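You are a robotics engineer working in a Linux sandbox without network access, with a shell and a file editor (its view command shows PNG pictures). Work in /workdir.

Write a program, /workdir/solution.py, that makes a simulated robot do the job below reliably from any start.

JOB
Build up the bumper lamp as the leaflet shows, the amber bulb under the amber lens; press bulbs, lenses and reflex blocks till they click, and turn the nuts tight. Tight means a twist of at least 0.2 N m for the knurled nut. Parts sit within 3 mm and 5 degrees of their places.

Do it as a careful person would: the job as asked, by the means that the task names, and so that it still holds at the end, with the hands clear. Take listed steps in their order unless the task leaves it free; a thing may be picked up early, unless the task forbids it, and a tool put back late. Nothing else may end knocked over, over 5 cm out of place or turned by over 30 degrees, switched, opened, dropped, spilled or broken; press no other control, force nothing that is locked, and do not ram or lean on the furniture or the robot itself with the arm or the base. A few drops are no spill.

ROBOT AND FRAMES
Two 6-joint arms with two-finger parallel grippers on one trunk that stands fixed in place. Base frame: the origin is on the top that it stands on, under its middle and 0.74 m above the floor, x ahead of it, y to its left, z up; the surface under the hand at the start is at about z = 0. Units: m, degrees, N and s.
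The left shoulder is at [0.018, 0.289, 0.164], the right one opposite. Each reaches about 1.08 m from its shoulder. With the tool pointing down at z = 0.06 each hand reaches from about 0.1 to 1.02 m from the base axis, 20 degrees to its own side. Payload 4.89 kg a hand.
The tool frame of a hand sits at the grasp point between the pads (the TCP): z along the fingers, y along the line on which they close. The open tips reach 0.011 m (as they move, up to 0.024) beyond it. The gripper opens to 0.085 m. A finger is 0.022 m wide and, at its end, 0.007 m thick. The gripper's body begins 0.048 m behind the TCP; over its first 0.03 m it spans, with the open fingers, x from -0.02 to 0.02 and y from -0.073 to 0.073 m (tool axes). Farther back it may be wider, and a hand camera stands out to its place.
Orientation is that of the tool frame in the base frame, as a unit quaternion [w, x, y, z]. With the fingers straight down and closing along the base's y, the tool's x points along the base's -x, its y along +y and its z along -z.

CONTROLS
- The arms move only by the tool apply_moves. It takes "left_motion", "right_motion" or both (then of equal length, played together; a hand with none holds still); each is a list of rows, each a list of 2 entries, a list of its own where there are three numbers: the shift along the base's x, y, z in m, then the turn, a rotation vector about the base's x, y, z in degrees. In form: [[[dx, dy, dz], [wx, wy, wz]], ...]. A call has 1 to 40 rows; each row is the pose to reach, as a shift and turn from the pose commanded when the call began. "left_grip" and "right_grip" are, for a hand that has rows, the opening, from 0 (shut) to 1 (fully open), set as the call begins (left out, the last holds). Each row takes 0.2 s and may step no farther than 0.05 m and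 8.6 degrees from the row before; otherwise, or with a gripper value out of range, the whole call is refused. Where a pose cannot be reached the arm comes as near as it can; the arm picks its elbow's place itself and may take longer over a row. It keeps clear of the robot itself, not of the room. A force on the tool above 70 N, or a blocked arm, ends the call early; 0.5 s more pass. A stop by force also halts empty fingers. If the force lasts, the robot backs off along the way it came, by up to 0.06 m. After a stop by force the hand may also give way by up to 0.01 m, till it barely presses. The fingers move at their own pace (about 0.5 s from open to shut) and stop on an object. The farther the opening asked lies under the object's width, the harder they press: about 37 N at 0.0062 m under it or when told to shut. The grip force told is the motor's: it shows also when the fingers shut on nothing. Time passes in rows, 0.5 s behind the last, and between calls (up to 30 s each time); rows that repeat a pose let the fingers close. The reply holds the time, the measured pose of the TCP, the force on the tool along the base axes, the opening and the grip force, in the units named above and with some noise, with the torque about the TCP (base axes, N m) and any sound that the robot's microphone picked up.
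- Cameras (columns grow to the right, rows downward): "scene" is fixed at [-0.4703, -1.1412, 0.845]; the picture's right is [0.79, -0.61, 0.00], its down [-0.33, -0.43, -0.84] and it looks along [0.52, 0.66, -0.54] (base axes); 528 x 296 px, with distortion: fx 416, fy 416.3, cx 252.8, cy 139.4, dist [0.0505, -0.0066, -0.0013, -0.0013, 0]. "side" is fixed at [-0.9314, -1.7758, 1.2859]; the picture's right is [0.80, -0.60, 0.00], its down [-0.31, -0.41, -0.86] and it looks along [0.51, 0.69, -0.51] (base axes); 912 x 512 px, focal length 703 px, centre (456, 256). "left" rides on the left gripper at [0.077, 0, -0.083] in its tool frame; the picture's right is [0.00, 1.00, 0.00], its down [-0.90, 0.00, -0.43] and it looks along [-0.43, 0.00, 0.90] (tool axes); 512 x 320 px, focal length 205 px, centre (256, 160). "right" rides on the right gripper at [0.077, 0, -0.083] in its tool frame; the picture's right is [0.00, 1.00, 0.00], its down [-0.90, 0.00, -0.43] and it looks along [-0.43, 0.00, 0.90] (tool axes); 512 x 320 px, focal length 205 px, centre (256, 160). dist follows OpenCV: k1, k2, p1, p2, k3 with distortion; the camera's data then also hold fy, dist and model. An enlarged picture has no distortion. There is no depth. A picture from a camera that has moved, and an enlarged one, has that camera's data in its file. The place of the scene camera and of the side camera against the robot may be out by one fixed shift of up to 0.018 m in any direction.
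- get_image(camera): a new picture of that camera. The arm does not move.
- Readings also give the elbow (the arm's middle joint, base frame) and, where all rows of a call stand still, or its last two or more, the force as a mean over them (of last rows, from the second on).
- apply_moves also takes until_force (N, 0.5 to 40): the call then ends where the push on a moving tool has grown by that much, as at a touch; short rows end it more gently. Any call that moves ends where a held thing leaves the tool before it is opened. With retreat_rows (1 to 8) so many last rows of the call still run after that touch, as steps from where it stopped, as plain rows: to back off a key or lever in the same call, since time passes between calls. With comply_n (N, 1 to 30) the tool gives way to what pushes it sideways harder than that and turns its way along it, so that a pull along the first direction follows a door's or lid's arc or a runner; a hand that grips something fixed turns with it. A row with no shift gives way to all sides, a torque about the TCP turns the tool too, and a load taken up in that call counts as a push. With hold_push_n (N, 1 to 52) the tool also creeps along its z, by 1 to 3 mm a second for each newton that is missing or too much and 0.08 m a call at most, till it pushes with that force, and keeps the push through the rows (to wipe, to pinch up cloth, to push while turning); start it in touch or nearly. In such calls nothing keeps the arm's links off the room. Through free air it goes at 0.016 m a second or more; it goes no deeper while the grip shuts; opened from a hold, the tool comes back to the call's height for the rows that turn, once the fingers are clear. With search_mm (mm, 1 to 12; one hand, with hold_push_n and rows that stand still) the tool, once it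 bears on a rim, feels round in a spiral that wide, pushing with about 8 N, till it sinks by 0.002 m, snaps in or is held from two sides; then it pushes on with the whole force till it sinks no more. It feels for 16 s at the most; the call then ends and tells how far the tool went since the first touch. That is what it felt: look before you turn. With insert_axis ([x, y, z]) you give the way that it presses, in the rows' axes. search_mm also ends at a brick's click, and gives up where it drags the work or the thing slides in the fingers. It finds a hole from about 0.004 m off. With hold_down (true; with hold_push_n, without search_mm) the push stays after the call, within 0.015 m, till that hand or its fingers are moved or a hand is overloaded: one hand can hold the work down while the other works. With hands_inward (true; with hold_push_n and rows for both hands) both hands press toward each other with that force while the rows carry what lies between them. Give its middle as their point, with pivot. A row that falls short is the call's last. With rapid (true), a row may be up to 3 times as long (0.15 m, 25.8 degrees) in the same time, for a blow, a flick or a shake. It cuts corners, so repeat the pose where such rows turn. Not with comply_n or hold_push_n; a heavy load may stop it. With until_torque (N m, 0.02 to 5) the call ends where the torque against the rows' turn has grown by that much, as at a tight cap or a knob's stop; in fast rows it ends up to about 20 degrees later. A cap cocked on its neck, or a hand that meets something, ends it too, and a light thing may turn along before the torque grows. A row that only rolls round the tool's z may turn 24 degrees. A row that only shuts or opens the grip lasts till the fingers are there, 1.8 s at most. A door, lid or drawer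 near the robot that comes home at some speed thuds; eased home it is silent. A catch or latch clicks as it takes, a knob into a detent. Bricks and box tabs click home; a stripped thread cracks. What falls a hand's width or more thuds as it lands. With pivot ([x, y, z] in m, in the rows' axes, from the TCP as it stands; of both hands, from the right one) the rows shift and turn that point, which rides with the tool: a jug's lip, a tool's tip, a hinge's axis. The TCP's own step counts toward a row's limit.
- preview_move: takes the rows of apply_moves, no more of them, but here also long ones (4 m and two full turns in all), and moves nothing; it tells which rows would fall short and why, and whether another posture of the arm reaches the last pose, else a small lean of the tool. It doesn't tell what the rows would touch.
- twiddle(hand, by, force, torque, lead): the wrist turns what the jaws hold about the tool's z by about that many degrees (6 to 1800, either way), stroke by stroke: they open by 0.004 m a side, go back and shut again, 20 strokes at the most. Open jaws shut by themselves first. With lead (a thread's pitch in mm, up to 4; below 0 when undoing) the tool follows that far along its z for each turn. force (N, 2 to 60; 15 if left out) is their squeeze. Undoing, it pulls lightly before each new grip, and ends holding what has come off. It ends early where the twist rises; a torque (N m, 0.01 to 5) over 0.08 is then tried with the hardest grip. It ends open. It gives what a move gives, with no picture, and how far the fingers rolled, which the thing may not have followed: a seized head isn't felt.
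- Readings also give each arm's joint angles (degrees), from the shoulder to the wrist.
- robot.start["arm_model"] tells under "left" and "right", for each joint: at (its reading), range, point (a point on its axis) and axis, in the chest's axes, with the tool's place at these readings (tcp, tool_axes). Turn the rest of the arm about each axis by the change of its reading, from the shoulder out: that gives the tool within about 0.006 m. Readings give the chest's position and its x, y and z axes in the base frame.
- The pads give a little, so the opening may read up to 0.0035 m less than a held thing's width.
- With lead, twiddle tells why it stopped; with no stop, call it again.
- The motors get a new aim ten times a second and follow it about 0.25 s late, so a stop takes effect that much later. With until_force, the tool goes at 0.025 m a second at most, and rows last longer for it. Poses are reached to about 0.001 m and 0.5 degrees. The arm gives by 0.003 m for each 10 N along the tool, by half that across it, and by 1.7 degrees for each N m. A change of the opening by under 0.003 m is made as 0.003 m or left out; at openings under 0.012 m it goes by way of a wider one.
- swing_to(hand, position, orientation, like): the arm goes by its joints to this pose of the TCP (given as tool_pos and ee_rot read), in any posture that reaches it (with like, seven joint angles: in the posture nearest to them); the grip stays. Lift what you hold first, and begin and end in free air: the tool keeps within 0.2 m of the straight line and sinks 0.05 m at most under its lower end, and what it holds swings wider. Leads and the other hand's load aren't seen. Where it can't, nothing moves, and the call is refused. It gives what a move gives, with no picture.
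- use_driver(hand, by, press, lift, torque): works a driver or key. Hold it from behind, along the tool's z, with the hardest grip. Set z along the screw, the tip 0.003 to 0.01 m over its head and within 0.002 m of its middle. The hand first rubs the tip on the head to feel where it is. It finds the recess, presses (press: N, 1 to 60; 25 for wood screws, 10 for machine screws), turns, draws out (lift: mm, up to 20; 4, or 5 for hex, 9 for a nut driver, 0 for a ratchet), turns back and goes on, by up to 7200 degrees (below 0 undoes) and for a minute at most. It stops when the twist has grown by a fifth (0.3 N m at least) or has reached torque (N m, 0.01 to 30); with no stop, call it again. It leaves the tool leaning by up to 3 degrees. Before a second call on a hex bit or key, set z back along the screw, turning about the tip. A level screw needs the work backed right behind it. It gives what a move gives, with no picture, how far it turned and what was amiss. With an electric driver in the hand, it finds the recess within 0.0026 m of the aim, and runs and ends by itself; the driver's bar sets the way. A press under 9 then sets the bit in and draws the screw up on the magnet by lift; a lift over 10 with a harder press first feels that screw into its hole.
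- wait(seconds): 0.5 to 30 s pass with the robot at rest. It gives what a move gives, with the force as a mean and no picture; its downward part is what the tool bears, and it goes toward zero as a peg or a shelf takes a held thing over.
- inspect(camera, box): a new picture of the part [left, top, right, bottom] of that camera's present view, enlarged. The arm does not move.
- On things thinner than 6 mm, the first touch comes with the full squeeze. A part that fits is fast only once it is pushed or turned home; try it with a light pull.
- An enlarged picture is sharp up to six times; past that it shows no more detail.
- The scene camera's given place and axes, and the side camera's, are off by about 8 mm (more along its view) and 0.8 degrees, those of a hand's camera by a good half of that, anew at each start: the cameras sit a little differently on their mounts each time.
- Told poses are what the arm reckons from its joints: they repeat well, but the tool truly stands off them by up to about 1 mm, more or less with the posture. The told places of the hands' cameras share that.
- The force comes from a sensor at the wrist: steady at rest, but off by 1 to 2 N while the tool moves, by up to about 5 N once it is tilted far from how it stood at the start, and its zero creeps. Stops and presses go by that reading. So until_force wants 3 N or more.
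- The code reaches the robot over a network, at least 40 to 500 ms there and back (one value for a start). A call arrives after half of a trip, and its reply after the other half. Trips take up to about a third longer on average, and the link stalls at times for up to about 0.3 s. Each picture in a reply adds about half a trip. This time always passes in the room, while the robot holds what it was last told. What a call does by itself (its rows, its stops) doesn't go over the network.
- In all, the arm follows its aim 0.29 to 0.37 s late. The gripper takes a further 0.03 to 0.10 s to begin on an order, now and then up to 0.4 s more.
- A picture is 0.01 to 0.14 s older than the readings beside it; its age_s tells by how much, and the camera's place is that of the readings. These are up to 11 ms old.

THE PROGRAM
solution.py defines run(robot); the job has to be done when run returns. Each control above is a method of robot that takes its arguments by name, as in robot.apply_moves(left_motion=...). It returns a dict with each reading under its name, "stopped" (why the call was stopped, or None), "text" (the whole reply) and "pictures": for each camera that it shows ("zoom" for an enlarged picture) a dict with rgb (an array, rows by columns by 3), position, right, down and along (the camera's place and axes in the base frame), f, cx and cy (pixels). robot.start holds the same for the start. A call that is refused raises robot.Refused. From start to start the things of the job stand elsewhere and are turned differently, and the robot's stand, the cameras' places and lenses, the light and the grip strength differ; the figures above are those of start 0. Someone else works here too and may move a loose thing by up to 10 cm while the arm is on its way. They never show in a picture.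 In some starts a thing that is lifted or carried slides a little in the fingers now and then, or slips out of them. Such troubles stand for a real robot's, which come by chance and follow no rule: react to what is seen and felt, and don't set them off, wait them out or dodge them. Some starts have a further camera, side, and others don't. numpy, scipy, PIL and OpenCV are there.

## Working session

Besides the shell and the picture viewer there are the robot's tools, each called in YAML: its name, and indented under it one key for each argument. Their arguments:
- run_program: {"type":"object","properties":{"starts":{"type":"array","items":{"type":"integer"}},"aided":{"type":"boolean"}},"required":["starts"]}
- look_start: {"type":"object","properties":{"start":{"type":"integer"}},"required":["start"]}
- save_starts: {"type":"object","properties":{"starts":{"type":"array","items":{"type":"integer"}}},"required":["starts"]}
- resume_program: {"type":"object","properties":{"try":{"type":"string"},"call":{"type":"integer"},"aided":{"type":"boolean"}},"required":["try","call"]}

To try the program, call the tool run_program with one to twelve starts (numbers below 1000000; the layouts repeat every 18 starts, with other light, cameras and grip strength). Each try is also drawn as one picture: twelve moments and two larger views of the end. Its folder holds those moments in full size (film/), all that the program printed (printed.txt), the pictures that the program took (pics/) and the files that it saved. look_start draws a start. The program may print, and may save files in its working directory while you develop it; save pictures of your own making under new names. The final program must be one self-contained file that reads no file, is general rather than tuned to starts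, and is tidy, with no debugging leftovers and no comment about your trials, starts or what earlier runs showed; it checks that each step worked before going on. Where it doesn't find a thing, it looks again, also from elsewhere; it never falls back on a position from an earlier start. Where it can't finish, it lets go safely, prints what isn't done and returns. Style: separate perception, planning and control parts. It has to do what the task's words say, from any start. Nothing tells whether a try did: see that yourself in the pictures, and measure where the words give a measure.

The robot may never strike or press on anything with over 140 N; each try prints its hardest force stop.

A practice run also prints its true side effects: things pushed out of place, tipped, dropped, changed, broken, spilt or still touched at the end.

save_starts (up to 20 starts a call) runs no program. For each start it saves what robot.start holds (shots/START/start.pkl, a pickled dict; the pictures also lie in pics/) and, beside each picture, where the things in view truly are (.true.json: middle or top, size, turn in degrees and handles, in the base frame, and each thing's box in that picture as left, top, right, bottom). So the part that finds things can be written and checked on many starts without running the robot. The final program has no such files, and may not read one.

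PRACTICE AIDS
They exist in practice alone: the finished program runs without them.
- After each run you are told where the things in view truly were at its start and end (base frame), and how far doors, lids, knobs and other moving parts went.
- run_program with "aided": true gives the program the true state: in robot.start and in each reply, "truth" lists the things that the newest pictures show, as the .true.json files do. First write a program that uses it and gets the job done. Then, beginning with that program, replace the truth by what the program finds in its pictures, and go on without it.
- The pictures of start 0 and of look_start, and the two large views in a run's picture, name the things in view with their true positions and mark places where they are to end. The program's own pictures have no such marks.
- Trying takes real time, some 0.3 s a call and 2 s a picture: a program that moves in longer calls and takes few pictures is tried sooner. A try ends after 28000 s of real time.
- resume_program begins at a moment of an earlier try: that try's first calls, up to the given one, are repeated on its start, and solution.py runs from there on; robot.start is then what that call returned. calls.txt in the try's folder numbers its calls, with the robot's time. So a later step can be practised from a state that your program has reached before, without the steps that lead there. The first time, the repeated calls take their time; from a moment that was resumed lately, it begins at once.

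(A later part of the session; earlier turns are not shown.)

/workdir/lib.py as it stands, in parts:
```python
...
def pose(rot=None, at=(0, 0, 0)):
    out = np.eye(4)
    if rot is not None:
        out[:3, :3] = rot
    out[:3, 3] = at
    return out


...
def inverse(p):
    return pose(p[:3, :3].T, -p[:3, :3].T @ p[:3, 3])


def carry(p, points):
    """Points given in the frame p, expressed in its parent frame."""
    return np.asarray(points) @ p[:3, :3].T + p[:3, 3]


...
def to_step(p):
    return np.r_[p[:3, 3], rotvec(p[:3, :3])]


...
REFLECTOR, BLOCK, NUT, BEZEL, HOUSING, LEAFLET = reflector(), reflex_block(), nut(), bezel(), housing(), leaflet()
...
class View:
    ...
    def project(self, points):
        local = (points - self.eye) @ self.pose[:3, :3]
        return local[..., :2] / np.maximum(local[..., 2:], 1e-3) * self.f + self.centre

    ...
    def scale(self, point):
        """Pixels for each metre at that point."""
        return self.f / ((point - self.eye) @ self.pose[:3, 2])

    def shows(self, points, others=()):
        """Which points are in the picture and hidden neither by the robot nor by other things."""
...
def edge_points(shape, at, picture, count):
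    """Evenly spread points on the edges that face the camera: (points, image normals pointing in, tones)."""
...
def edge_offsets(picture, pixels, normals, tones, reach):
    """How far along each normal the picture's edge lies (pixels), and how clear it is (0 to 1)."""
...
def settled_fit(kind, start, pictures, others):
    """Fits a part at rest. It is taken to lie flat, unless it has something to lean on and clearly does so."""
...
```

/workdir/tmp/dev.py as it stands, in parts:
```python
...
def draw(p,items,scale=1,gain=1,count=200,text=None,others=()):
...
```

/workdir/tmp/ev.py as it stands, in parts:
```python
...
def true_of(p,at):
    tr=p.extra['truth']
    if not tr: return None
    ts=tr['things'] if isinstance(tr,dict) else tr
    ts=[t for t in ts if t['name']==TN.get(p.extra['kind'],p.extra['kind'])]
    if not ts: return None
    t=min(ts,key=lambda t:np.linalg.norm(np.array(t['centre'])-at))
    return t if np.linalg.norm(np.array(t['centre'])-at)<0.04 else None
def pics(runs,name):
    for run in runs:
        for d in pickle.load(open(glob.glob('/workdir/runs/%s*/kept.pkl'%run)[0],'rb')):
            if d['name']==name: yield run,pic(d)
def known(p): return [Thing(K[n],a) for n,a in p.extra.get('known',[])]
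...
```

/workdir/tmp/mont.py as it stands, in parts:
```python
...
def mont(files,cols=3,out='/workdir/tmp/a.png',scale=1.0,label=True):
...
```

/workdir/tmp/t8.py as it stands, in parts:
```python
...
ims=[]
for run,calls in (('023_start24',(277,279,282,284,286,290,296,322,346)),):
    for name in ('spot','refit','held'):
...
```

```bash
cd /workdir && cat src/45_space.py src/50_world.py src/60_control.py
```

```text
MAST_RODS = (np.array([[0, 0, 0.0], [0, 0, 0.1], [-0.075, 0, 0.085]]),
             np.array([[0, 0, 0.03], [-0.2, 0, 1.0], [0.055, 0, 0.085]]), np.array([0.055, 0.026, 0.036]))
FREE_GAP = 0.012


def hand_rods(tool):
    """A generous outline of a gripper, for the other arm to avoid."""
    starts = carry(tool, [[0, 0, -0.14], [0, -0.05, -0.05], [0, -0.035, 0], [-0.04, 0, -0.1]])
    ends = carry(tool, [[0, 0, -0.07], [0, 0.05, -0.05], [0, 0.035, 0], [0.085, 0, -0.1]])
    return starts, ends, np.array([0.042, 0.035, 0.028, 0.028])


class Space:
    """Where one arm may go while the other stands still."""

    def __init__(self, chain, other_chain, other_joints, boxes, barred):
        self.chain, self.boxes, self.barred = chain, list(boxes), barred
        starts, ends, radii = other_chain.rods(other_joints)
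        hand = hand_rods(other_chain.tool(other_joints)[0])
        self.rods = (np.r_[starts[0], hand[0], MAST_RODS[0]], np.r_[ends[0], hand[1], MAST_RODS[1]],
                     np.r_[radii + 0.02, hand[2] + 0.03, MAST_RODS[2] + 0.008])

    def gaps(self, joints, balls):
        """For rows of joint angles: the least room to things, and the least room to the robot."""
        joints = np.atleast_2d(joints)
        tools = self.chain.tool(joints)
        hand = np.einsum("nij,bj->nbi", tools[:, :3, :3], balls[:, :3]) + tools[:, None, :3, 3]
        starts, ends, radii = self.chain.rods(joints)
        counts = (0, 0, 3, 8, 3, 8, 4, 3, 3)
        link = np.repeat(np.arange(len(counts)), counts)
        t = np.concatenate([np.linspace(0, 1, n) for n in counts])[:, None]
        points = np.concatenate([hand, starts[:, link] * (1 - t) + ends[:, link] * t], axis=1)
        size = np.r_[balls[:, 3], radii[link]]
        padded = size + np.r_[np.zeros(len(balls)), np.full(len(link), 0.012)]

        lowest = points[..., 2] - padded
        things = lowest.min(axis=1)
        for box in self.boxes:
            reach = np.abs(box[0][:3, :3]) @ box[1]
            near = lowest < box[0][2, 3] + reach[2] + 0.04
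            for axis in (0, 1):
                near &= np.abs(points[..., axis] - box[0][axis, 3]) < reach[axis] + padded + 0.04
            rows, cols = np.nonzero(near)
            np.minimum.at(things, rows, box_distance(points[rows, cols], box) - padded[cols])

        robot = (rod_distance(points, *self.rods).min(axis=2) - size).min(axis=1)
        far_end = np.r_[np.ones(len(balls), bool), link >= 7]
        own = rod_distance(points[:, far_end], starts[:, :4], ends[:, :4], radii[:4]).min(axis=2)
        fore = rod_distance(hand, starts[:, 5:6], ends[:, 5:6], radii[5:6])[..., 0] - balls[:, 3]
        own = np.minimum((own - size[far_end]).min(axis=1), fore.min(axis=1))
        return things, np.minimum(robot, own - 0.026)

    def room(self, tools, balls):
        """Like gaps, for tool poses; far below zero where the arm cannot reach them."""
        joints = self.chain.joints(tools)
        fine = ~np.isnan(joints[:, 0])
        for posture in self.barred:
            fine &= np.any(np.abs(joints - posture) > [2, 2, 2, 2, 2, 50], axis=1)
        things, robot = np.full((2, len(joints)), -1.0)
        if fine.any():
            things[fine], robot[fine] = self.gaps(joints[fine], balls)
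        return things, robot

    def route(self, start, goal, balls, trail):
        """Joint angles to pass on a free way from start to goal, or None. The arm came to the start by the trail."""
        things, robot = self.gaps([start, goal], balls)
        need = np.minimum(FREE_GAP, things - 0.002), np.minimum(0.01, robot - 0.003)
        ends = self.chain.tool([start, goal])[:, :3, 3]

        def free(a, b):
            way = joint_line(a, b)
            for some in (way[3::6], way):
                away = np.linalg.norm(self.chain.tool(some)[:, None, :3, 3] - ends, axis=2)
                for gap, least, full in zip(self.gaps(some, balls), need, (FREE_GAP, 0.01)):
                    if np.any(gap < np.minimum(full, (least + 0.1 * away).min(axis=1))):
                        return False
            return True

        def above(joints, height):
            return self.chain.joints(raised(self.chain.tool(joints)[0], height))[0]

        if free(start, goal):
            return [start, goal]
        for up, down in sorted(itertools.product((0, 0.04, 0.09, 0.16), repeat=2), key=sum)[1:]:
            way = [start, above(start, up), above(goal, down), goal]
            if not np.isnan(way).any() and all(free(a, b) for a, b in zip(way, way[1:])):
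                return way
        ways_back = [[start]]
        for joints in trail[:-12:-1]:
            if self.gaps(joint_line(ways_back[-1][-1], joints), balls)[0].min() < min(0.003, need[0][0]):
                break
            ways_back.append(ways_back[-1] + [joints])
        return self._searched_route([ways_back, [[goal]]], free)

    def _searched_route(self, trees, free):
        """Grows a tree of free moves from each end until the two meet."""
        chance, waists = np.random.default_rng(0), [tree[0][0][0] for tree in trees]
        low = np.maximum(self.chain.low + 5, [min(waists) - 25, -35, 50, 30, 45, -170])
        high = np.minimum(self.chain.high - 5, [max(waists) + 25, 45, 145, 150, 135, 170])

        def nearest(tree, joints):
            return min(tree, key=lambda way: np.sum(np.abs(way[-1] - joints) * [3, 3, 3, 1, 1, 0.3]))

        for k in range(900):
            way = nearest(trees[k % 2], sample := chance.uniform(low, high))
            joints = way[-1] + (sample - way[-1]) * chance.uniform(0.3, 1, 6) * chance.uniform(0.2, 1)
            if self.chain.tool(joints)[0, 2, 2] > -0.4 or not free(way[-1], joints):
                continue
            trees[k % 2].append(way + [joints])
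            rest = nearest(trees[1 - k % 2], joints)
            if free(joints, rest[-1]):
                way = way + [joints] + rest[::-1]
                return shortened(way if k % 2 == 0 else way[::-1], free)
        return None


def joint_line(a, b):
    """Joint angles in small steps from a to b."""
    return np.linspace(a, b, int(np.max(np.abs(b - a) / [1.2, 1.2, 1.5, 3, 3, 5])) + 4)


def shortened(way, free):
    out, here = [way[0]], 0
    while here < len(way) - 1:
        here = next(k for k in range(len(way) - 1, here, -1) if k == here + 1 or free(way[here], way[k]))
        out.append(way[here])
    return out


class World:
    """What is known of the work station."""

    def __init__(self):
        self.things = []
        self.housing, self.bay_colours = None, []
        self.first_pictures, self.first_things = [], []  # how it all looked and lay before the work began
        self.unexplored = [(shift(0.62, 0, 0.135), np.array([0.24, 1.2, 0.135])),
                           (shift(0.3, 0, 0), np.array([0.5, 1.2, 0.06]))]

    def bench(self):
        """The bench top as a box; the housing is bolted to its middle."""
        if self.housing is None:
            return shift(0.3, 0, 0), np.array([0.32, 0.55, 0.1])
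        return self.housing.pose @ shift(0, -0.075, 0), np.array([0.79, 0.385, 0.1])

    def over_housing(self):
        return self.housing.pose, np.array([0.19, 0.05, 0.15])

    def walls(self):
        """The wall behind the bench and the tall stock along it."""
        wall = shift(0.66, 0, 0) @ turn(Z, 90) if self.housing is None else self.housing.pose @ shift(0, -0.46, 0)
        return [(wall @ shift(0, -0.1, 0), np.array([1.2, 0.1, 0.62])), (wall, np.array([1.2, 0.082, 0.21]))]

    def in_stock(self, point):
        return min(box_distance(point, box) for box in self.walls()) < 0.01

    def boxes(self, without=()):
        """Everything to keep clear of."""
        return self.walls() + self.unexplored + [box for thing in self.others(*without) for box in thing.boxes()]

    def others(self, *things):
        return [thing for thing in self.things if thing not in things]

    def loose(self, kind):
        return [thing for thing in self.things if thing.kind is kind and not thing.fitted]

    def small_kinds(self):
        """The kinds of small parts that may still lie about."""
        return [kind for kind in KIT if kind is not BEZEL and (self.loose(kind) or kind in self.missing())]

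    def add(self, thing):
        """Notes a part that was found. If it is one too many of its kind, one that lay near there has moved."""
        if thing.kind not in self.missing():
            old = min(self.loose(thing.kind), key=lambda old: np.linalg.norm(old.at - thing.at))
            if np.linalg.norm(old.at - thing.at) > 0.16:
                return
            self.things.remove(old)
        self.things.append(thing)

    def missing(self):
        return [kind for kind, count in KIT.items() if sum(thing.kind is kind for thing in self.things) < count]


def viewpoint(point, distance, yaw, pitch):
    """The tool pose whose camera sees a point from that far, looking along yaw and pitch from straight down."""
    tool = tool_at([0, 0, 0], yaw, 17.5 - pitch)
    camera = tool @ CAMERA_MOUNT @ turn(X, 8)
    return shift(point - distance * camera[:3, 2] - camera[:3, 3]) @ tool


# ======================================================================================
# Control
# ======================================================================================

ROW_STRIDE, ROW_SWING, ROWS_PER_CALL = 0.045, 8.0, 40
WAITING_JOINTS = np.array([-150.0, -10, 108, 98, 90, 0])


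class Arm:
    """One arm with its gripper and camera."""

    def __init__(self, robot, hand, readings):
        self.robot, self.hand, self.readings = robot, hand, readings
        self.chain = Chain(robot.start["arm_model"][hand], robot.start["chest position"])
        self.aim = self.tool
        self.grip, self.housing = self.opening, None  # the housing's pose as this arm's camera sees it
        self.trail, self.barred = [], []  # the postures that it came by, and those to which no way was found
        self.camera_fix, self.focal = np.eye(4), robot.start["pictures"][hand]["f"]
        self.side = self.chain.mirror[1]
        self.waiting_pose = self.chain.tool(WAITING_JOINTS)[0]

    def mirrored(self, x, y, z, yaw, lean):
        """A pose given for the left arm, as this arm takes it."""
        return tool_at([x, self.side * y, z], self.side * yaw, lean)

    @property
    def tool(self):
        w, x, y, z = self.readings[self.hand + "_ee_rot"]
        return pose(Rotation.from_quat([x, y, z, w]).as_matrix(), self.readings[self.hand + "_tool_pos"])

    @property
    def joints(self):
        return np.delete(np.array(self.readings[self.hand + "_joint angles"], float), 2)

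    @property
    def opening(self):
        return self.readings[self.hand + "_opening"]

    @property
    def force(self):
        return np.array(self.readings[self.hand + "_force"])

    def grips(self, width):
        return -0.004 < self.opening - width < 0.003 and self.readings[self.hand + "_finger_force"] > 5

    def read(self, reply):
        self.readings.update(reply)
        self.readings["sounds"] += str(reply.get("heard", "")) + " "
        return reply

    def rows(self, poses):
        steps = np.array([step_between(self.aim, p) for p in poses])
        for k in range(1, len(steps)):
            angle = np.linalg.norm(steps[k, 3:])
            if angle > 90 and steps[k, 3:] @ steps[k - 1, 3:] < 0:
                steps[k, 3:] *= 1 - 360 / angle
        return [[step[:3].tolist(), step[3:].tolist()] for step in steps]

    def play(self, poses, grip=None, **options):
        """Runs one call through the poses. The aim is what the next call's rows start from."""
        if grip is not None:
            self.grip = grip
            options[self.hand + "_grip"] = float(np.clip(grip / FULL_OPENING, 0, 1))
        reply = self.read(self.robot.apply_moves(**{self.hand + "_motion": self.rows(poses)}, **options))
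        if "hold_push_n" in options or "comply_n" in options:
            self.aim = self.tool
        elif reply["stopped"]:
            way = [p for a, b in zip([self.aim] + poses, poses) for p in line_of_poses(a, b, 0.0002, 0.5)]
            self.aim = min(way, key=lambda p: np.dot(gap_between(p, self.tool), [1, 0.0005]))
        else:
            self.aim = poses[-1]
        return reply

    def follow(self, poses, grip=None):
        """Moves through free air."""
        while poses:
            count = 1
            while count < min(len(poses), ROWS_PER_CALL) and gap_between(self.aim, poses[count])[1] < 160:
                count += 1
            reply = self.play(poses[:count], grip)
            poses, grip = poses[count:], None
            if reply["stopped"]:
                raise Trouble(f"the {self.hand} arm was stopped: {reply['stopped']}")
            lag = step_between(self.aim, self.tool)
            if np.linalg.norm(lag[:3]) > 0.006 or np.linalg.norm(lag[3:]) > 3:
                self.aim = self.tool
                raise Trouble(f"the {self.hand} arm fell short by {np.linalg.norm(lag[:3]):.3f} m")
            self.aim = nudge(self.aim, 0.3 * lag)

    def go(self, target, grip=None, stride=ROW_STRIDE):
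        self.follow(line_of_poses(self.aim, target, stride, ROW_SWING), grip)

    def aim_for(self, target):
        """The aim that takes the tool to the target, allowing for how it stands off its aim now."""
        return nudge(self.aim, step_between(self.tool, target))

    def feel(self, target, force, stride):
        """Moves straight to the target, but stops where the push has grown by force. Tells whether it touched."""
        poses = line_of_poses(self.aim, self.aim_for(target), stride, 2)
        return any(self.play(poses[k:k + ROWS_PER_CALL], until_force=force)["stopped"]
                   for k in range(0, len(poses), ROWS_PER_CALL))

        self.play([self.aim], opening)

    def rise(self, height, grip=None):
        self.go(raised(self.aim, height), grip)

    def back_off(self, height):
        """Rises out of a push, under which the tool stood off its aim."""
        self.play(line_of_poses(self.aim, raised(self.aim, height), ROW_STRIDE, ROW_SWING))
        self.aim = self.tool

    def twiddle(self, **options):
        reply = self.read(self.robot.twiddle(hand=self.hand, **options))
        self.aim, self.grip = self.tool, self.opening
        return reply

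    def along(self, way):
        """Tool poses, one a row, that take the arm through the listed joint angles."""
        fine = np.concatenate([np.linspace(a, b, int(np.max(np.abs(b - a)) / 0.5) + 2)[1:]
                               for a, b in zip(way, way[1:])])
        tools, ends = self.chain.tool(fine), {tuple(joints) for joints in way}
        poses, last, last_joints = [], self.aim, way[0]
        for k, tool in enumerate(tools[:-1]):
            far, angle = gap_between(last, tools[k + 1])
            if (far > ROW_STRIDE or angle > ROW_SWING or tuple(fine[k]) in ends
                    or np.max(np.abs(fine[k + 1] - last_joints)) > 10):
                poses.append(tool)
                last, last_joints = tool, fine[k]
        return poses + [tools[-1]]

    def in_reach(self, poses):
        picked = np.unique(np.linspace(0, len(poses) - 1, ROWS_PER_CALL).round().astype(int))
        rows = self.rows(poses)
        reply = self.robot.preview_move(**{self.hand + "_motion": [rows[k] for k in picked]})
        return "fall short" not in reply["text"]
```

```bash
cd /workdir && cat src/55_grasp.py; cat build.py exp/common.py tmp/dev.py tmp/ev.py
```

```text
# ======================================================================================
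# Planning: grasps, and setting a part down on the way to take it anew
# ======================================================================================

FINGER_PLAY, TIGHT_PLAY, HOVER, SAG = 0.006, 0.003, 0.05, 0.012
SLANTS = [quarter + slant for quarter in (0, 90, 180, 270) for slant in (0, 20, 35, 40, 45, 50, 55, 70)]


@dataclass(eq=False)
class Grasp:
    """The tool's pose in the part's frame, the width between the pads, and how poor the hold is."""
    tool: np.ndarray
    width: float
    cost: float = 0.0
    play: float = FINGER_PLAY

    @property
    def opening(self):
        return min(FULL_OPENING, self.width + 2 * self.play)

    @property
    def from_top(self):
        return self.tool[2, 2] < -0.96


@dataclass(eq=False)
class Seat:
    """A place in the housing, x along it in millimetres, and the kind of part that goes there."""
    kind: Kind
    x: float

    def poses(self, housing):
        """The part's poses when it is home; they differ by the part's symmetry."""
        home = housing @ shift(self.x * MM, 0, FITTINGS[self.kind].height * MM)
        return [home @ turn(Z, yaw) for yaw in range(0, 360, 30 if self.kind is NUT else 180)]

    def goals(self, housing):
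        """Where the hand may let go of the part, each pose with its cost."""
        return [(raised(home, short * MM), 0.3 * k) for home in self.poses(housing)
                for k, short in enumerate(FITTINGS[self.kind].let_go)]


@dataclass
class Leg:
    """One carry: an arm takes the part by a grasp to a place, which is its seat or a spot on the bench."""
    arm: "Arm"
    grasp: Grasp
    place: np.ndarray
    final: bool
    cost: float


def withdrawn(tools, distance):
    """Tool poses moved off a part: as nearly upwards as the pads' faces allow."""
    closing, out = tools[..., :3, 1], np.array(tools)
    out[..., :3, 3] += distance * unit(Z - closing * closing[..., 2:])
    return out


def both_ways(tips, approach, closing, width, cost=0.0):
    """The two grasps that bring the fingertips' middle to a point."""
    return [Grasp(pose(np.c_[np.cross(y, approach), y, approach], tips - fingertip(width) * approach), width, cost)
            for y in (closing, -closing)]


def bulb_grasps(thing):
    """By the glass, with the pads upright as the bulb lies and the fingers leaning towards its dome."""
    up, grasps = upper_side(thing.pose), []
    for slant in (-55, -45, -35, -20, 0, 20, 35, 40, 45, 50, 55, 60, 70, 90):
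        sin, cos = np.sin(np.radians(slant)), np.cos(np.radians(slant))
        tips = np.clip(PAD_HALF_WIDTH * abs(sin) - 0.0082, -0.006, 0.001) * up
        grasps += both_ways(tips + (0.0075 - 0.003 * sin) * Z, -sin * Z - cos * up, np.cross(Z, up), 0.02)
        grasps += both_ways(tips, sin * np.cross(Z, up) - cos * up, Z, 0.042, 5)
    return grasps


def nut_grasps(thing):
    grasps = []
    for across in ring(1, 0, 12) if abs(thing.pose[2, 2]) > 0.96 else [upper_side(thing.pose)]:
        for slant in (0, 20, 40, 45, 50, 90):
            sin, cos = np.sin(np.radians(slant)), np.cos(np.radians(slant))
            tips = (PAD_HALF_WIDTH * sin - 0.004) * cos * Z
            grasps += both_ways(tips, sin * -across - cos * Z, np.cross(Z, across), 0.0255, slant / 40)
    return grasps


def bezel_grasps():
    """Across the frame or else by one rail; so far from the middle that the camera sees the window's end."""
    across = [both_ways(np.array([x, 0, -0.003]), -Z, Y, 0.058, (x / 0.04) ** 2) for x in (0.035, 0.06, 0.09)]
    rails = [both_ways(np.array([0.035, y, -0.003]), -Z, Y, 0.0065, 3) for y in (-0.0257, 0.0257)]
    outward = [grasp for pair in across + rails for grasp in pair if grasp.tool[0, 0] > 0]
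    return outward + [Grasp(turn(Z, 180) @ grasp.tool, grasp.width, grasp.cost) for grasp in outward]


def grasps_for(thing):
    kind = thing.kind
    if kind in BULBS:
        return bulb_grasps(thing)
    if kind is NUT:
        return nut_grasps(thing)
    if kind is BEZEL:
        return bezel_grasps()
    grasps = []
    for closing, width in zip(np.eye(3), 2 * kind.half):
        for slant in SLANTS:
            approach = turn(closing, slant)[:3, :3] @ np.roll(closing, 1)
            grasps += both_ways(np.zeros(3), approach, closing, width, 0.3 * bool(slant % 90))
    if kind is REFLECTOR:
        grasps += both_ways(-0.0015 * Z, -Z, Y, 0.035, -0.3)
    if kind is BLOCK:
        grasps += [grasp for x in (-0.005, 0.005) for grasp in both_ways(x * X + 0.001 * Z, -Z, Y, 0.0432)]
    return grasps


def tight_grasps(thing):
    """Shallower and off-centre grasps with little play, for a part that lies close to other things."""
    size = np.median(thing.kind.half)
    offsets = [(0, 0), (0, 0.35)] + [(side, back) for side in (-0.45, 0.45) for back in (0, 0.35)]
    return [Grasp(grasp.tool @ shift(side * size, 0, -back * size), grasp.width, grasp.cost + 3 + abs(side) + 2 * back,
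                  TIGHT_PLAY)
            for grasp in grasps_for(thing) if (thing.pose @ grasp.tool)[2, 2] < -0.45 for side, back in offsets]


def load_balls(kind, grasp):
    """Balls in the tool frame that make up a held part, also for when it slides down between the pads."""
    radius, points = 0.003, []
    for at, half in kind.boxes:
        ticks = [np.linspace(radius - h, h - radius, int(2 * h / 0.02) + 2) for h in half]
        points.append(carry(inverse(grasp.tool) @ at, list(itertools.product(*ticks))))
    points = np.concatenate(points)
    return np.pad(np.r_[points, points + SAG * Z], ((0, 0), (0, 1)), constant_values=radius)


def as_set_down(thing, grasp):
    """The thing, turned so as to tell which side will be up on the bench: of an upright bulb, that of the hand."""
    upright_bulb = thing.kind in BULBS and thing.pose[2, 2] > 0.9
    return Thing(thing.kind, DOWN @ inverse(grasp.tool)) if upright_bulb else thing


def low_camera(tools):
    """The cost of taking a part with the camera on the hand's low side, from where it judges poorly."""
    return 3 * np.clip(-tools[..., 2, 0], 0, 1)


class Planner:
    """Finds the cheapest chains of carries that bring a part to its seat."""

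    EXTRA_CARRY, DEAR_CARRY = 8.0, 14.0

    def __init__(self, rig):
        self.rig, self.world = rig, rig.world

    def costs(self, thing, places, grasps, least=0.004):
        """How awkward each (arm, place, grasp) is; infinite where it cannot be done."""
        tools = np.array(places)[:, None] @ [grasp.tool for grasp in grasps]
        openings = np.array([grasp.opening for grasp in grasps])
        lean, tip = np.degrees(np.arccos(np.clip(-tools[..., 2, 2], -1, 1))), np.abs(tools[..., 2, 1])
        own = (lean / 45) ** 2 + 10 * tip ** 2 + [grasp.cost for grasp in grasps]
        costs = np.tile(np.where((lean < 62) & (tip < 0.75), own, np.inf), (2, 1, 1))
        for arm, table in zip(self.rig.arms, costs):
            space = self.rig.space(arm, [thing])
            for opening, height in itertools.product(np.unique(openings), (0.003, HOVER)):
                balls = hand_balls(opening)
                balls[balls[:, 3] > 0.005, 3] += 0.003
                chosen = np.isfinite(table) & (openings == opening)
                things, robot = space.room(withdrawn(tools[chosen], height), balls)
                table[chosen] += np.where((things > 0) & (robot > least),
                                          20 * np.exp(-things / 0.002) + 4 * np.exp(-robot / 0.005), np.inf)
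            table += 1.5 * np.linalg.norm(tools[..., :2, 3] - arm.chain.base[:2], axis=-1) ** 2
        return costs

    def spots(self, thing, count):
        """Roomy places on the bench: towards the housing, between the arms, and beside the part."""
        grid = MAP_POINTS[::5, ::5].reshape(-1, 3) + 0.005 * Z
        grid = grid[box_distance(grid, self.world.bench()) < -0.06]
        room = np.min([box_distance(grid, box) for box in self.world.boxes([thing])], axis=0)
        room -= np.hypot(*thing.kind.half[:2])
        feet = np.min([np.linalg.norm(grid[:, :2] - arm.chain.base[:2], axis=1) for arm in self.rig.arms], axis=0)
        feet = np.minimum(feet, np.linalg.norm(grid[:, :2], axis=1) + 0.1)
        merit = np.where(room > 0.015, 8 * np.minimum(room, 0.07) + 3 * np.minimum(feet, 0.3), -np.inf)
        housing, between = self.world.housing.at, np.array([0.3, 0, 0])
        spots = []
        for anchor in ((thing.at + housing) / 2, between, thing.at, between, housing)[:count]:
            if np.isfinite(merit.max()):
                spots.append(grid[np.argmax(merit - 1.5 * np.linalg.norm(grid - anchor, axis=1))] * [1, 1, 0])
                merit[np.linalg.norm(grid - spots[-1], axis=1) < 0.1] = -np.inf
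        return spots

    def stops(self, thing, grasp, count):
        """Poses in which the part can be left on the bench."""
        kind, rests = thing.kind, [laid_flat(thing.kind, as_set_down(thing, grasp).pose)]
        if kind not in BULBS and rests[0][2, 2] < 0.9:
            rests.append(shift(kind.half[2] * Z))
        if kind not in BULBS and (thing.pose[2, 2] < -0.5 or np.abs(thing.pose[2, :3]).max() < 0.9):
            rests += [rest @ turn(Z, flip) for rest in kind.rests[1:3] for flip in (0, 180)]
        return [shift(spot) @ turn(Z, yaw) @ rest
                for spot in self.spots(thing, count) for rest in rests for yaw in range(0, 360, 30)]

    def leg_to_bench(self, arm, thing, grasp):
        """The easiest carry that gets a held part out of the hand."""
        stops = self.stops(thing, grasp, 5)
        costs = self.costs(thing, stops, [grasp])[self.rig.arms.index(arm), :, 0] if stops else [np.inf]
        if np.isinf(min(costs)):
            raise NoWay(f"there is no room for the {thing.kind.name}")
        return Leg(arm, grasp, stops[np.argmin(costs)], False, min(costs))

    def fits_there(self, arm, thing, place, grasp):
        return np.isfinite(self.costs(thing, [place], [grasp])[self.rig.arms.index(arm)]).all()

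    def top_touches(self, thing):
        """(arm, tool pose) for the ways to put shut fingertips on a part in its seat, the best first."""
        top = thing.kind.half[2] * Z
        grasps = [grasp for closing in ring(1, 0, 8)[:4] for grasp in both_ways(top, -Z, closing, 0.0)]
        costs = self.costs(thing, [thing.pose], grasps)[:, 0]
        costs += [[2.0 * (arm is not self.rig.working)] for arm in self.rig.arms]
        return [(self.rig.arms[a], thing.pose @ grasps[g].tool)
                for a, g in sorted(zip(*np.nonzero(np.isfinite(costs))), key=lambda index: costs[index])]

    def best_leg(self, thing, seat, held=None, by_bench=False):
        """The first carry of the best way to the seat, or None. held is the arm and the grasp that hold the part."""
        if held:
            first = np.array([[0.0 if arm is held[0] else np.inf] for arm in self.rig.arms])
            return self._best_leg(thing, seat, [held[1]], first, by_bench)
        legs = []
        for grasps in (grasps_for(thing), tight_grasps(thing)):
            if grasps and all(leg.cost > 3 * self.EXTRA_CARRY for leg in legs):
                first = self.costs(thing, [thing.pose], grasps, -0.025)[:, 0]
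                first += low_camera(thing.pose @ [grasp.tool for grasp in grasps])
                chosen = np.argsort(first.min(axis=0))[:min(200, np.isfinite(first).any(axis=0).sum())]
                leg = len(chosen) and self._best_leg(thing, seat, [grasps[g] for g in chosen], first[:, chosen], by_bench)
                legs += [leg] if leg else []
        return min(legs, key=lambda leg: leg.cost, default=None)

    def _best_leg(self, thing, seat, starts, first, by_bench):
        """first holds the cost for each arm of having the part in each of the starting grasps."""
        places, extra = map(list, zip(*seat.goals(self.world.housing.pose)))
        seat_count = len(places)

        def seating(grasps):
            costs = self.costs(thing, places[:seat_count], grasps) + np.array(extra)[:, None]
            return costs + [0 if grasp.from_top or thing.kind in BULBS else np.inf for grasp in grasps]

        totals = direct = first[:, None] + seating(starts) + (np.inf if by_bench else 0)
        for count, enough in ((2, self.DEAR_CARRY), (5, np.inf)):
            if totals.min() < enough or not (stops := self.stops(thing, starts[0], count)):
                break
            grasps = grasps_for(as_set_down(thing, starts[0]))
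            there, final = self.costs(thing, stops, grasps), seating(grasps).min(axis=1, keepdims=True)
            taking = there + low_camera(np.array(stops)[:, None] @ [grasp.tool for grasp in grasps])
            detour = np.linalg.norm(np.array(stops)[:, :3, 3] - thing.at, axis=1) + self.EXTRA_CARRY
            onward = final
            for _ in range(3):
                rest = (taking + onward).min(axis=(0, 2)) + detour
                onward = np.minimum(final, (there + rest[:, None]).min(axis=1, keepdims=True))
            places = places[:seat_count] + stops
            totals = np.concatenate([direct, first[:, None] + self.costs(thing, stops, starts) + rest[:, None]], axis=1)
        a, p, g = np.unravel_index(np.argmin(totals), totals.shape)
        return Leg(self.rig.arms[a], starts[g], places[p], p < seat_count, totals.min()) if totals.min() < np.inf else None
import sys,glob
# usage: build.py [extra files...]   (extra files are appended; they may redefine run)
src=sorted(glob.glob('/workdir/src/*.py'))
txt=''.join(open(f).read() for f in src)
open('/workdir/lib.py','w').write(txt)
if len(sys.argv)>1 and sys.argv[1]=='lib': sys.exit()
for f in sys.argv[1:]: txt+='\n\n'+open(f).read()
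open('/workdir/solution.py','w').write(txt)
compile(txt,'solution.py','exec')
import pickle, time, os
KEPT=[]
T0=time.time()
def dump(obj,name):
    pickle.dump(obj,open(name,'wb'))
def pd(p):
    d=dict(p.__dict__)
    return {k:d[k] for k in('rgb','told','pose','f','centre','hand','tool','opening','rods','size')}
def keep(name,pictures,**extra):
    for p in pictures: KEPT.append(dict(pd(p),name=name,call=CALLS[0],truth=TRUTH[0],**extra))
LOG=open('log.txt','w'); REPLIES=open('replies.txt','w')
CALLS=[0]; TRUTH=[None]
def _fmt(x):
    if isinstance(x,np.ndarray):
        if x.shape==(4,4): x=to_step(x)
        if x.shape==(6,): return '['+' '.join('%.1f'%v for v in x*[1e3,1e3,1e3,1,1,1])+']'
        return '['+' '.join('%.4g'%v for v in x.ravel())+']'
    if isinstance(x,(tuple,list)): return '('+' '.join(_fmt(v) for v in x)+')'
    if isinstance(x,(float,np.floating)): return '%.4g'%x
    return str(x)
def note(*a):
    LOG.write('%4.0f #%d '%(time.time()-T0,CALLS[0])+' '.join(_fmt(x) for x in a)+'\n'); LOG.flush()
class Spy:
    def __init__(self,robot,start=None):
        self._r=robot; self.start=start or robot.start; self.Refused=robot.Refused; self.last=None
    def __getattr__(self,name):
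        f=getattr(self._r,name)
        def g(**k):
            CALLS[0]+=1
            REPLIES.write('#%d %s %s\n'%(CALLS[0],name,{a:(len(b) if a.endswith('motion') else b) for a,b in k.items()}))
            r=f(**k)
            if r.get('truth'): TRUTH[0]=r['truth']
            if name not in('inspect','get_image'): REPLIES.write('   '+r['text'].replace('\n',' | ')+'\n')
            REPLIES.flush(); return r
        return g
KINDS={k.name:k for k in list(KIT)+[BEZEL,HOUSING,LEAFLET]+list(PROPS)}
def save_state(rig,tag=None):
    st=rig.robot.start
    dump(dict(call=CALLS[0],things=[dict(t.__dict__,kind=t.kind.name) for t in rig.world.things],
      arms=[{k:getattr(a,k) for k in('camera_fix','housing','aim','grip')} for a in rig.arms],
      colours=rig.world.bay_colours,readings={k:v for k,v in rig.readings.items() if k not in('pictures','truth')},
      start={'arm_model':st['arm_model'],'chest position':st['chest position'],'pictures':{h:{'f':st['pictures'][h]['f']} for h in HANDS}}),'state_%d.pkl'%CALLS[0])
    note('STATE',tag)
def load_state(robot,path):
    s=pickle.load(open(path,'rb')); CALLS[0]=s['call']
    start={**s['readings'],**{k:v for k,v in robot.start.items() if k!='pictures'},**s['start']}
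    world=World(); world.unexplored=[]; world.bay_colours=s.get('colours',['white','red','amber'])
    world.things=[Thing(**dict(t,kind=KINDS[t['kind']])) for t in s['things']]; world.housing=world.things[0]
    rig=Rig(Spy(robot,start),world)
    for a,d in zip(rig.arms,s['arms']): a.__dict__.update(d)
    return rig
_run,_fill,_begin=run,Job.fill,Job.begin
def _fill2(self,seat):
    note('=====',seat.kind.name,seat.x); _fill(self,seat); save_state(self.rig)
def _begin2(self):
    _begin(self); save_state(self.rig)
Job.fill,Job.begin=_fill2,_begin2
def carry_on(rig):
    job=Job(rig); w=rig.world
    for seat in seats_in_order(w.bay_colours)[sum(t.fitted for t in w.things):]: job.fill(seat)
    job.finish()
def run(robot):
    try: _run(Spy(robot)); note('END')
    finally: dump(KEPT,'kept.pkl')
def true_near(at):
    tr=TRUTH[0]
    if not tr: return None
    ts=tr['things'] if isinstance(tr,dict) else tr
    t=min(ts,key=lambda t:np.linalg.norm(np.array(t['centre'])-at))
    return t['name'],(at-t['centre'])*1000,t.get('yaw'),t.get('tilt')
_add=World.add
def _add2(self,thing):
    note('ADD',thing.kind.name,thing.pose,thing.pose[2,:3],true_near(thing.at)); _add(self,thing)
World.add=_add2
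import sys,pickle,glob,time; sys.path[:0]=['/workdir','/workdir/tmp']
from lib import *
import lib
from mont import mont
np.set_printoptions(precision=2,suppress=True,linewidth=200)
U=np.array([1e3,1e3,1e3,1,1,1])
def pic(d,fix=None):
    t=d['told']
    p=Picture(dict(rgb=d['rgb'],right=t[:3,0],down=t[:3,1],along=t[:3,2],position=t[:3,3],f=d['f'],cx=d['centre'][0]+.5,cy=d['centre'][1]+.5),np.eye(4),d['hand'],d['tool'],d['opening'],d['rods'])
    p.pose=d['pose'] if fix is None else p.told@fix
    p.name=d.get('name'); p.extra=d
    return p
def load(f,fix=None): return [pic(d,None if fix is None else fix[d['hand']]) for d in pickle.load(open(f,'rb'))]
def draw(p,items,scale=1,gain=1,count=200,text=None,others=()):
    im=np.clip(p.rgb[:,:,::-1]*float(gain),0,255).astype(np.uint8)
    if scale!=1: im=cv2.resize(im,None,fx=scale,fy=scale,interpolation=cv2.INTER_CUBIC)
    im=np.ascontiguousarray(im)
    for sh,at in items:
        pts,n,t=edge_points(sh,at,p,count); pts=pts[p.shows(pts,others)]
        for u in p.project(pts): cv2.circle(im,tuple((((u+.5)*scale-.5)*16).round().astype(int).tolist()),12,(0,255,0),-1,cv2.LINE_AA,4)
    if text: cv2.putText(im,text,(3,14),0,0.5,(0,255,255),1)
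    return im
from dev import *
K={k.name:k for k in list(KIT)+[BEZEL,HOUSING,LEAFLET]+list(PROPS)}
TN={'reflector':'chrome reflector','bezel':'lamp bezel','white lens':'white lamp lens','red lens':'red lamp lens','amber lens':'amber lamp lens','reflex block':'red reflex block','nut':'knurled nut'}
def true_of(p,at):
    tr=p.extra['truth']
    if not tr: return None
    ts=tr['things'] if isinstance(tr,dict) else tr
    ts=[t for t in ts if t['name']==TN.get(p.extra['kind'],p.extra['kind'])]
    if not ts: return None
    t=min(ts,key=lambda t:np.linalg.norm(np.array(t['centre'])-at))
    return t if np.linalg.norm(np.array(t['centre'])-at)<0.04 else None
def pics(runs,name):
    for run in runs:
        for d in pickle.load(open(glob.glob('/workdir/runs/%s*/kept.pkl'%run)[0],'rb')):
            if d['name']==name: yield run,pic(d)
def known(p): return [Thing(K[n],a) for n,a in p.extra.get('known',[])]
RUNS=['021_start1','022_start3','022_start4','022_start8']+['023_start%d'%k for k in (26,20,23,24,25,32)]
```

```bash
cd /workdir/tmp && cat mont.py && cat > t20.py <<'E'
from ev import *
ims=[]
for run,p in pics(['024_start20','023_start20','023_start26'],'refit'):
    if p.extra['kind']!='bezel': continue
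    kn=known(p)
    f=settled_fit(BEZEL,p.extra['at'],[p],kn)
    t=true_of(p,f.pose[:3,3])
    print(run,p.extra['call'],f.score,f.seen,f.merit,to_step(f.pose)*U,t and (t['centre'],t.get('yaw')))
    ims.append(draw(p,[(BEZEL.shape,f.pose)],text='%s %d'%(run,p.extra['call']),others=kn,gain=1.3))
mont(ims,3,'a.png') if False else None
import numpy as np
while len(ims)%3: ims.append(np.zeros_like(ims[0]))
ims=[cv2.resize(i,(640,400)) for i in ims]
cv2.imwrite('a.png',np.vstack([np.hstack(ims[i:i+3]) for i in range(0,len(ims),3)]))
E
python3 t20.py
```

```text
import sys,cv2,numpy as np,os
def mont(files,cols=3,out='/workdir/tmp/a.png',scale=1.0,label=True):
    ims=[]
    for f in files:
        im=cv2.imread(f) if isinstance(f,str) else f
        if scale!=1: im=cv2.resize(im,None,fx=scale,fy=scale,interpolation=cv2.INTER_CUBIC if scale>1 else cv2.INTER_AREA)
        if label and isinstance(f,str): cv2.putText(im,os.path.basename(f)[:-4],(3,14),0,0.5,(0,255,255),1)
        ims.append(im)
    H=max(i.shape[0] for i in ims);W=max(i.shape[1] for i in ims)
    rows=(len(ims)+cols-1)//cols
    o=np.zeros((rows*H,cols*W,3),np.uint8)
    for k,i in enumerate(ims): o[k//cols*H:k//cols*H+i.shape[0],k%cols*W:k%cols*W+i.shape[1]]=i
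    cv2.imwrite(out,o)
if __name__=='__main__':
    mont(sys.argv[4:],int(sys.argv[2]),sys.argv[1],float(sys.argv[3]))
024_start20 433 0.5800815895778627 0.7416666666666667 0.4995666780694296 [399.53 209.12  17.47  -2.    -1.49  76.23] ([0.399, 0.208, 0.018], -104.0)
024_start20 451 0.6313247509035982 0.7416666666666667 0.5436973250977256 [343.1  263.91  58.64  25.77   4.9  158.4 ] ([0.343, 0.263, 0.059], -21.0)
024_start20 469 0.5382705026972734 0.7583333333333333 0.46873853053285264 [ 360.58  248.5    13.74    7.6   -10.72 -101.41] ([0.36, 0.247, 0.014], 78.0)
024_start20 484 0.5012520140843019 0.7541666666666667 0.43530113271287085 [ 364.13  245.3    14.18    8.15  -12.37 -103.62] ([0.364, 0.244, 0.014], 76.0)
024_start20 504 0.5196414582125852 0.7375 0.4462567570987695 [355.18 269.37  12.66  -1.54   1.37  97.2 ] ([0.356, 0.269, 0.013], -83.0)
024_start20 525 0.4805434360882448 0.6708333333333333 0.3935862941632951 [140.64 254.09  11.49  -3.35  -4.87  77.65] ([0.14, 0.256, 0.011], -102.0)
024_start20 533 0.46612419991657816 0.675 0.3829601083400363 [140.49 254.02  11.13  -3.77  -4.98  77.67] ([0.14, 0.256, 0.011], -102.0)
023_start20 433 0.5710418981726365 0.7375 0.49039833450277764 [399.39 209.29  17.38  -1.95  -1.58  76.22] ([0.399, 0.208, 0.018], -104.0)
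023_start26 454 0.5079187809278748 0.6541666666666667 0.4108076071341242 [309.55 -73.93  17.57   2.28   1.97  88.65] ([0.31, -0.072, 0.018], -91.0)
```

View /workdir/tmp/a.png

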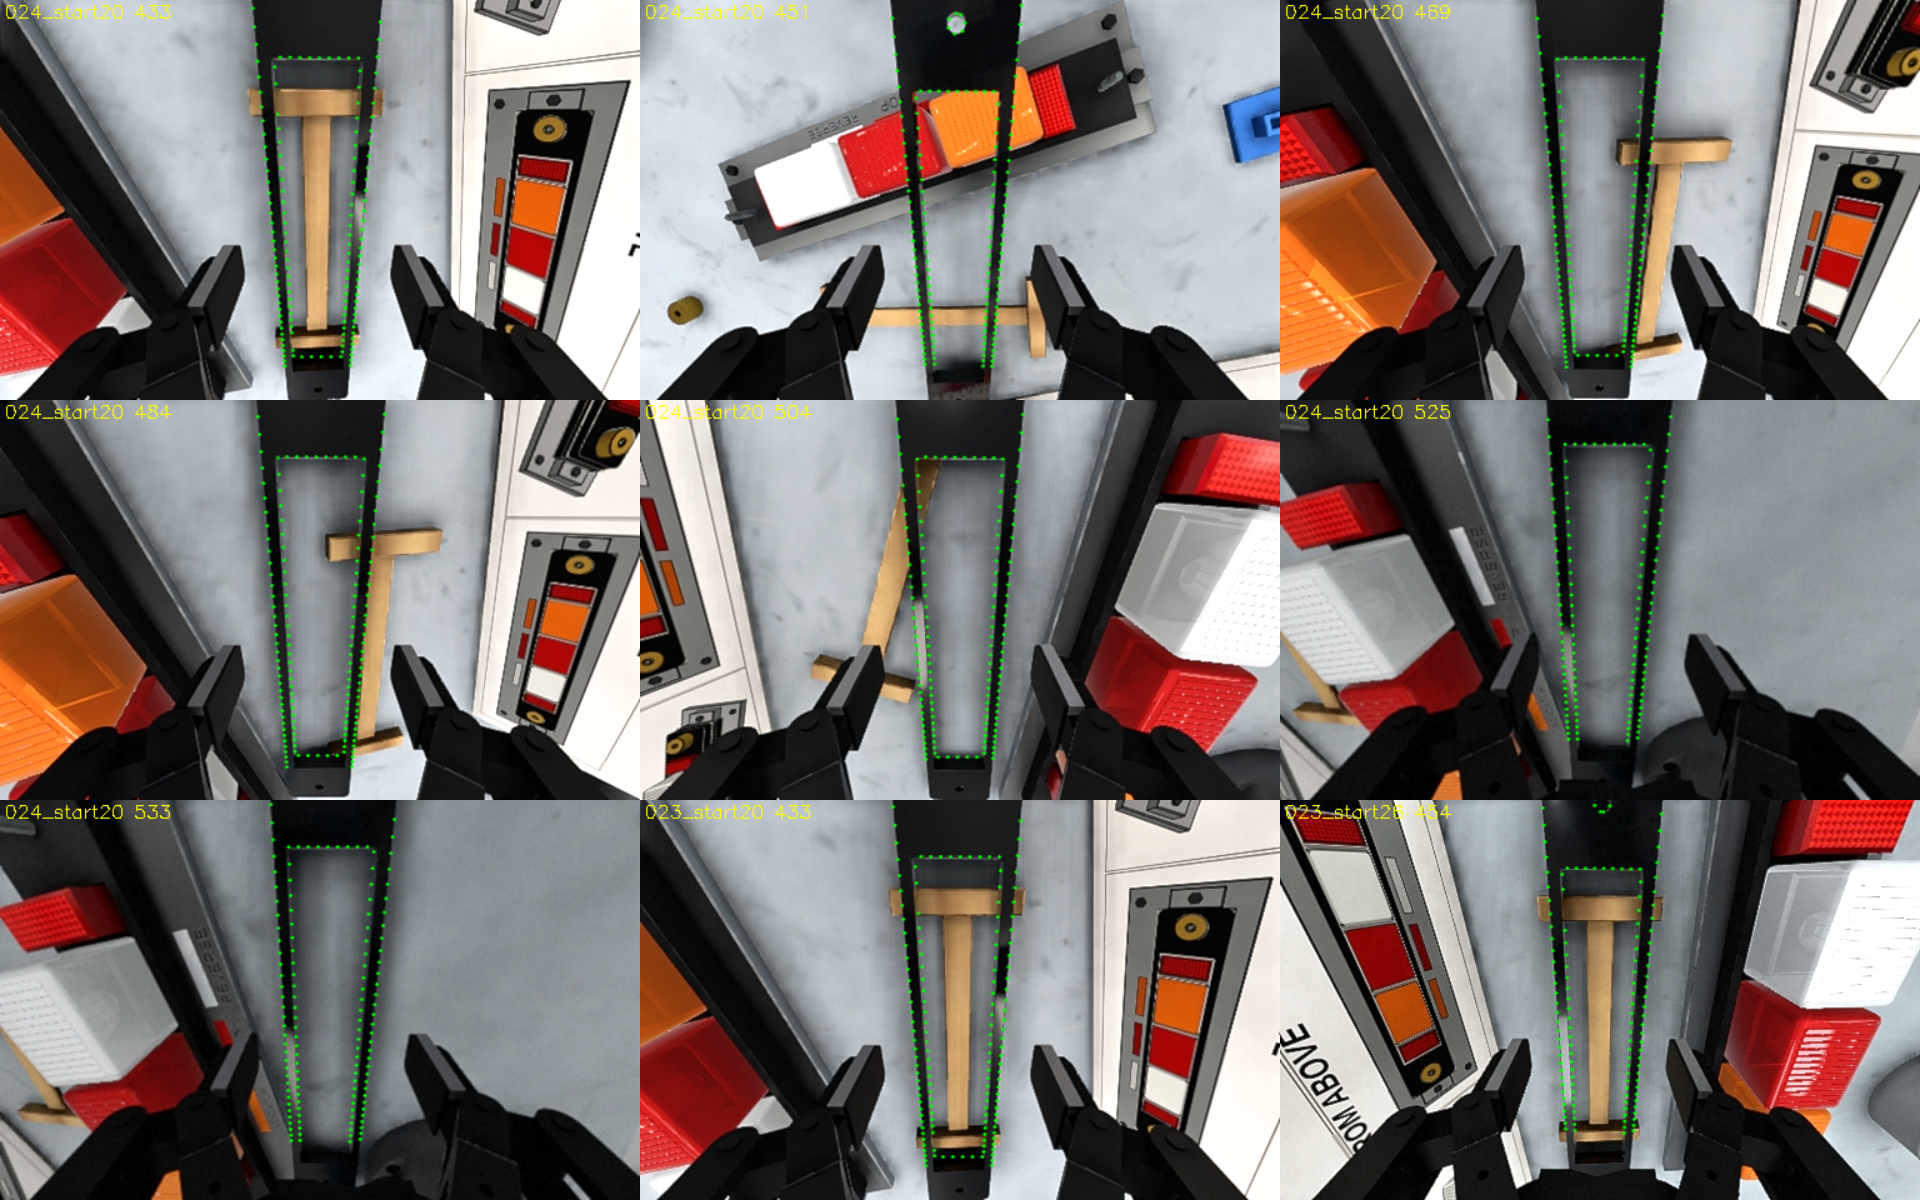

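```bash
cd /workdir/tmp && cat > t21.py <<'E'
from ev import *
import collections
for name in ('refit','held','seated'):
  for run,p in pics(['024_start20','023_start20','023_start26','023_start24'],name):
    if p.extra['kind']!='bezel': continue
    kn=known(p); at=p.extra['at']
    pts,n,t=edge_points(BEZEL.shape,at,p,600); s=p.shows(pts,kn); pts,n,t=pts[s],n[s],t[s]
    off,cl=edge_offsets(p,p.project(pts),n,t,4)
    loc=carry(inverse(at),pts)*1e3; sc=p.scale(pts)*1e-3
    g=collections.defaultdict(list)
    for l,o,c,s in zip(loc,off,cl,sc):
        key=('outer%+d'%np.sign(l[1]) if abs(l[1])>27 else 'win%+d'%np.sign(l[1]) if abs(abs(l[1])-22.55)<.1 else 'end%+d'%np.sign(l[0]) if abs(abs(l[0])-121.8)<.1 else 'x')+' z%+d'%np.sign(l[2])
        g[key].append((o/s,o,c))
    print(name,run,p.extra['call'],'f',round(p.f),' | '.join('%s n%d %.2fmm %.1fpx c%.2f'%(k,len(v),*np.median(v,axis=0)) for k,v in sorted(g.items()) if len(v)>15))
E
python3 t21.py
```

```text
refit 024_start20 433 f 207 end+1 z-1 n26 0.07mm 0.1px c0.98 | outer+1 z+1 n114 -0.01mm -0.0px c1.00 | outer-1 z+1 n114 0.01mm 0.0px c1.00 | win+1 z-1 n82 1.92mm 2.2px c0.99 | win-1 z-1 n92 1.61mm 1.8px c0.97
refit 024_start20 451 f 207 end+1 z+1 n29 0.04mm 0.1px c1.00 | outer+1 z+1 n109 0.06mm 0.1px c1.00 | outer-1 z+1 n109 0.06mm 0.1px c1.00 | win+1 z-1 n90 1.51mm 1.5px c0.99 | win-1 z-1 n90 1.30mm 1.3px c0.99 | x z+1 n20 -3.02mm -5.4px c0.00
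refit 024_start20 469 f 207 end-1 z-1 n26 -0.02mm -0.0px c0.99 | outer+1 z+1 n113 -0.01mm -0.0px c0.99 | outer-1 z+1 n114 0.06mm 0.1px c0.99 | win+1 z-1 n93 1.84mm 2.0px c0.99 | win-1 z-1 n93 1.71mm 1.8px c0.99
refit 024_start20 484 f 207 end-1 z-1 n26 0.03mm 0.0px c0.99 | outer+1 z+1 n113 -0.02mm -0.0px c1.00 | outer-1 z+1 n114 0.02mm 0.0px c0.99 | win+1 z-1 n92 1.67mm 1.8px c0.99 | win-1 z-1 n93 1.71mm 1.9px c0.99
refit 024_start20 504 f 207 end-1 z-1 n26 0.07mm 0.1px c0.98 | outer+1 z+1 n108 0.04mm 0.1px c0.99 | outer-1 z+1 n109 0.01mm 0.0px c0.99 | win+1 z-1 n93 1.77mm 1.9px c0.99 | win-1 z-1 n93 1.68mm 1.6px c0.97
refit 024_start20 525 f 207 end-1 z-1 n25 0.08mm 0.1px c0.99 | outer+1 z+1 n100 0.08mm 0.1px c0.99 | outer-1 z+1 n100 0.00mm 0.0px c0.99 | win+1 z-1 n89 2.22mm 2.5px c0.98 | win-1 z-1 n89 1.44mm 1.8px c0.95
refit 024_start20 533 f 207 end-1 z-1 n26 0.04mm 0.1px c0.98 | outer+1 z+1 n100 0.01mm 0.0px c0.99 | outer-1 z+1 n100 -0.04mm -0.1px c0.99 | win+1 z-1 n88 2.45mm 2.7px c0.98 | win-1 z-1 n88 1.40mm 1.7px c0.96
refit 023_start20 433 f 207 end+1 z-1 n26 0.05mm 0.1px c0.98 | outer+1 z+1 n113 -0.01mm -0.0px c1.00 | outer-1 z+1 n113 0.02mm 0.0px c1.00 | win+1 z-1 n82 1.95mm 2.2px c0.99 | win-1 z-1 n92 1.50mm 1.7px c0.97
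refit 023_start26 454 f 207 end-1 z-1 n26 -0.01mm -0.0px c0.97 | outer+1 z+1 n100 0.00mm 0.0px c1.00 | outer-1 z+1 n100 -0.07mm -0.1px c0.99 | win+1 z-1 n84 1.61mm 1.6px c0.99 | win-1 z-1 n79 0.61mm 0.6px c0.81
refit 023_start24 748 f 207 end+1 z-1 n26 0.01mm 0.0px c0.99 | outer+1 z+1 n99 -0.03mm -0.0px c0.99 | outer-1 z+1 n99 -0.07mm -0.1px c0.99 | win+1 z-1 n80 1.53mm 1.7px c0.98 | win-1 z-1 n84 1.58mm 1.8px c0.98
held 023_start20 440 f 207 end+1 z-1 n29 1.99mm 4.6px c0.00 | outer+1 z+1 n58 0.11mm 0.2px c1.00 | outer-1 z+1 n57 -0.03mm -0.1px c1.00 | win+1 z-1 n58 0.16mm 0.3px c1.00 | win-1 z-1 n58 0.03mm 0.0px c0.99
held 023_start20 447 f 207 end+1 z-1 n29 -2.37mm -5.5px c0.00 | outer+1 z+1 n59 0.18mm 0.4px c1.00 | outer-1 z+1 n58 -0.07mm -0.2px c1.00 | win+1 z-1 n59 0.06mm 0.1px c0.99 | win-1 z-1 n59 0.10mm 0.1px c0.99
held 023_start26 460 f 207 end-1 z-1 n29 0.05mm 0.1px c0.99 | outer+1 z+1 n57 -0.10mm -0.2px c1.00 | outer-1 z+1 n55 0.09mm 0.2px c1.00 | win+1 z-1 n56 -0.19mm -0.3px c0.98 | win-1 z-1 n56 0.14mm 0.2px c0.99
held 023_start24 754 f 207 end+1 z-1 n29 -0.00mm -0.0px c0.97 | outer+1 z+1 n55 0.01mm 0.0px c1.00 | outer-1 z+1 n54 -0.04mm -0.1px c1.00 | win+1 z-1 n56 0.22mm 0.3px c0.99 | win-1 z-1 n55 -0.07mm -0.1px c0.99
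seated 023_start20 456 f 207 outer+1 z+1 n109 -0.08mm -0.1px c0.99 | outer-1 z+1 n109 -0.31mm -0.3px c0.81
seated 023_start26 467 f 207 outer+1 z+1 n99 -0.01mm -0.0px c0.99 | outer-1 z+1 n38 0.02mm 0.0px c0.99
seated 023_start24 761 f 207 outer+1 z+1 n99 -0.00mm -0.0px c0.95 | outer-1 z+1 n99 0.03mm 0.0px c0.99
```

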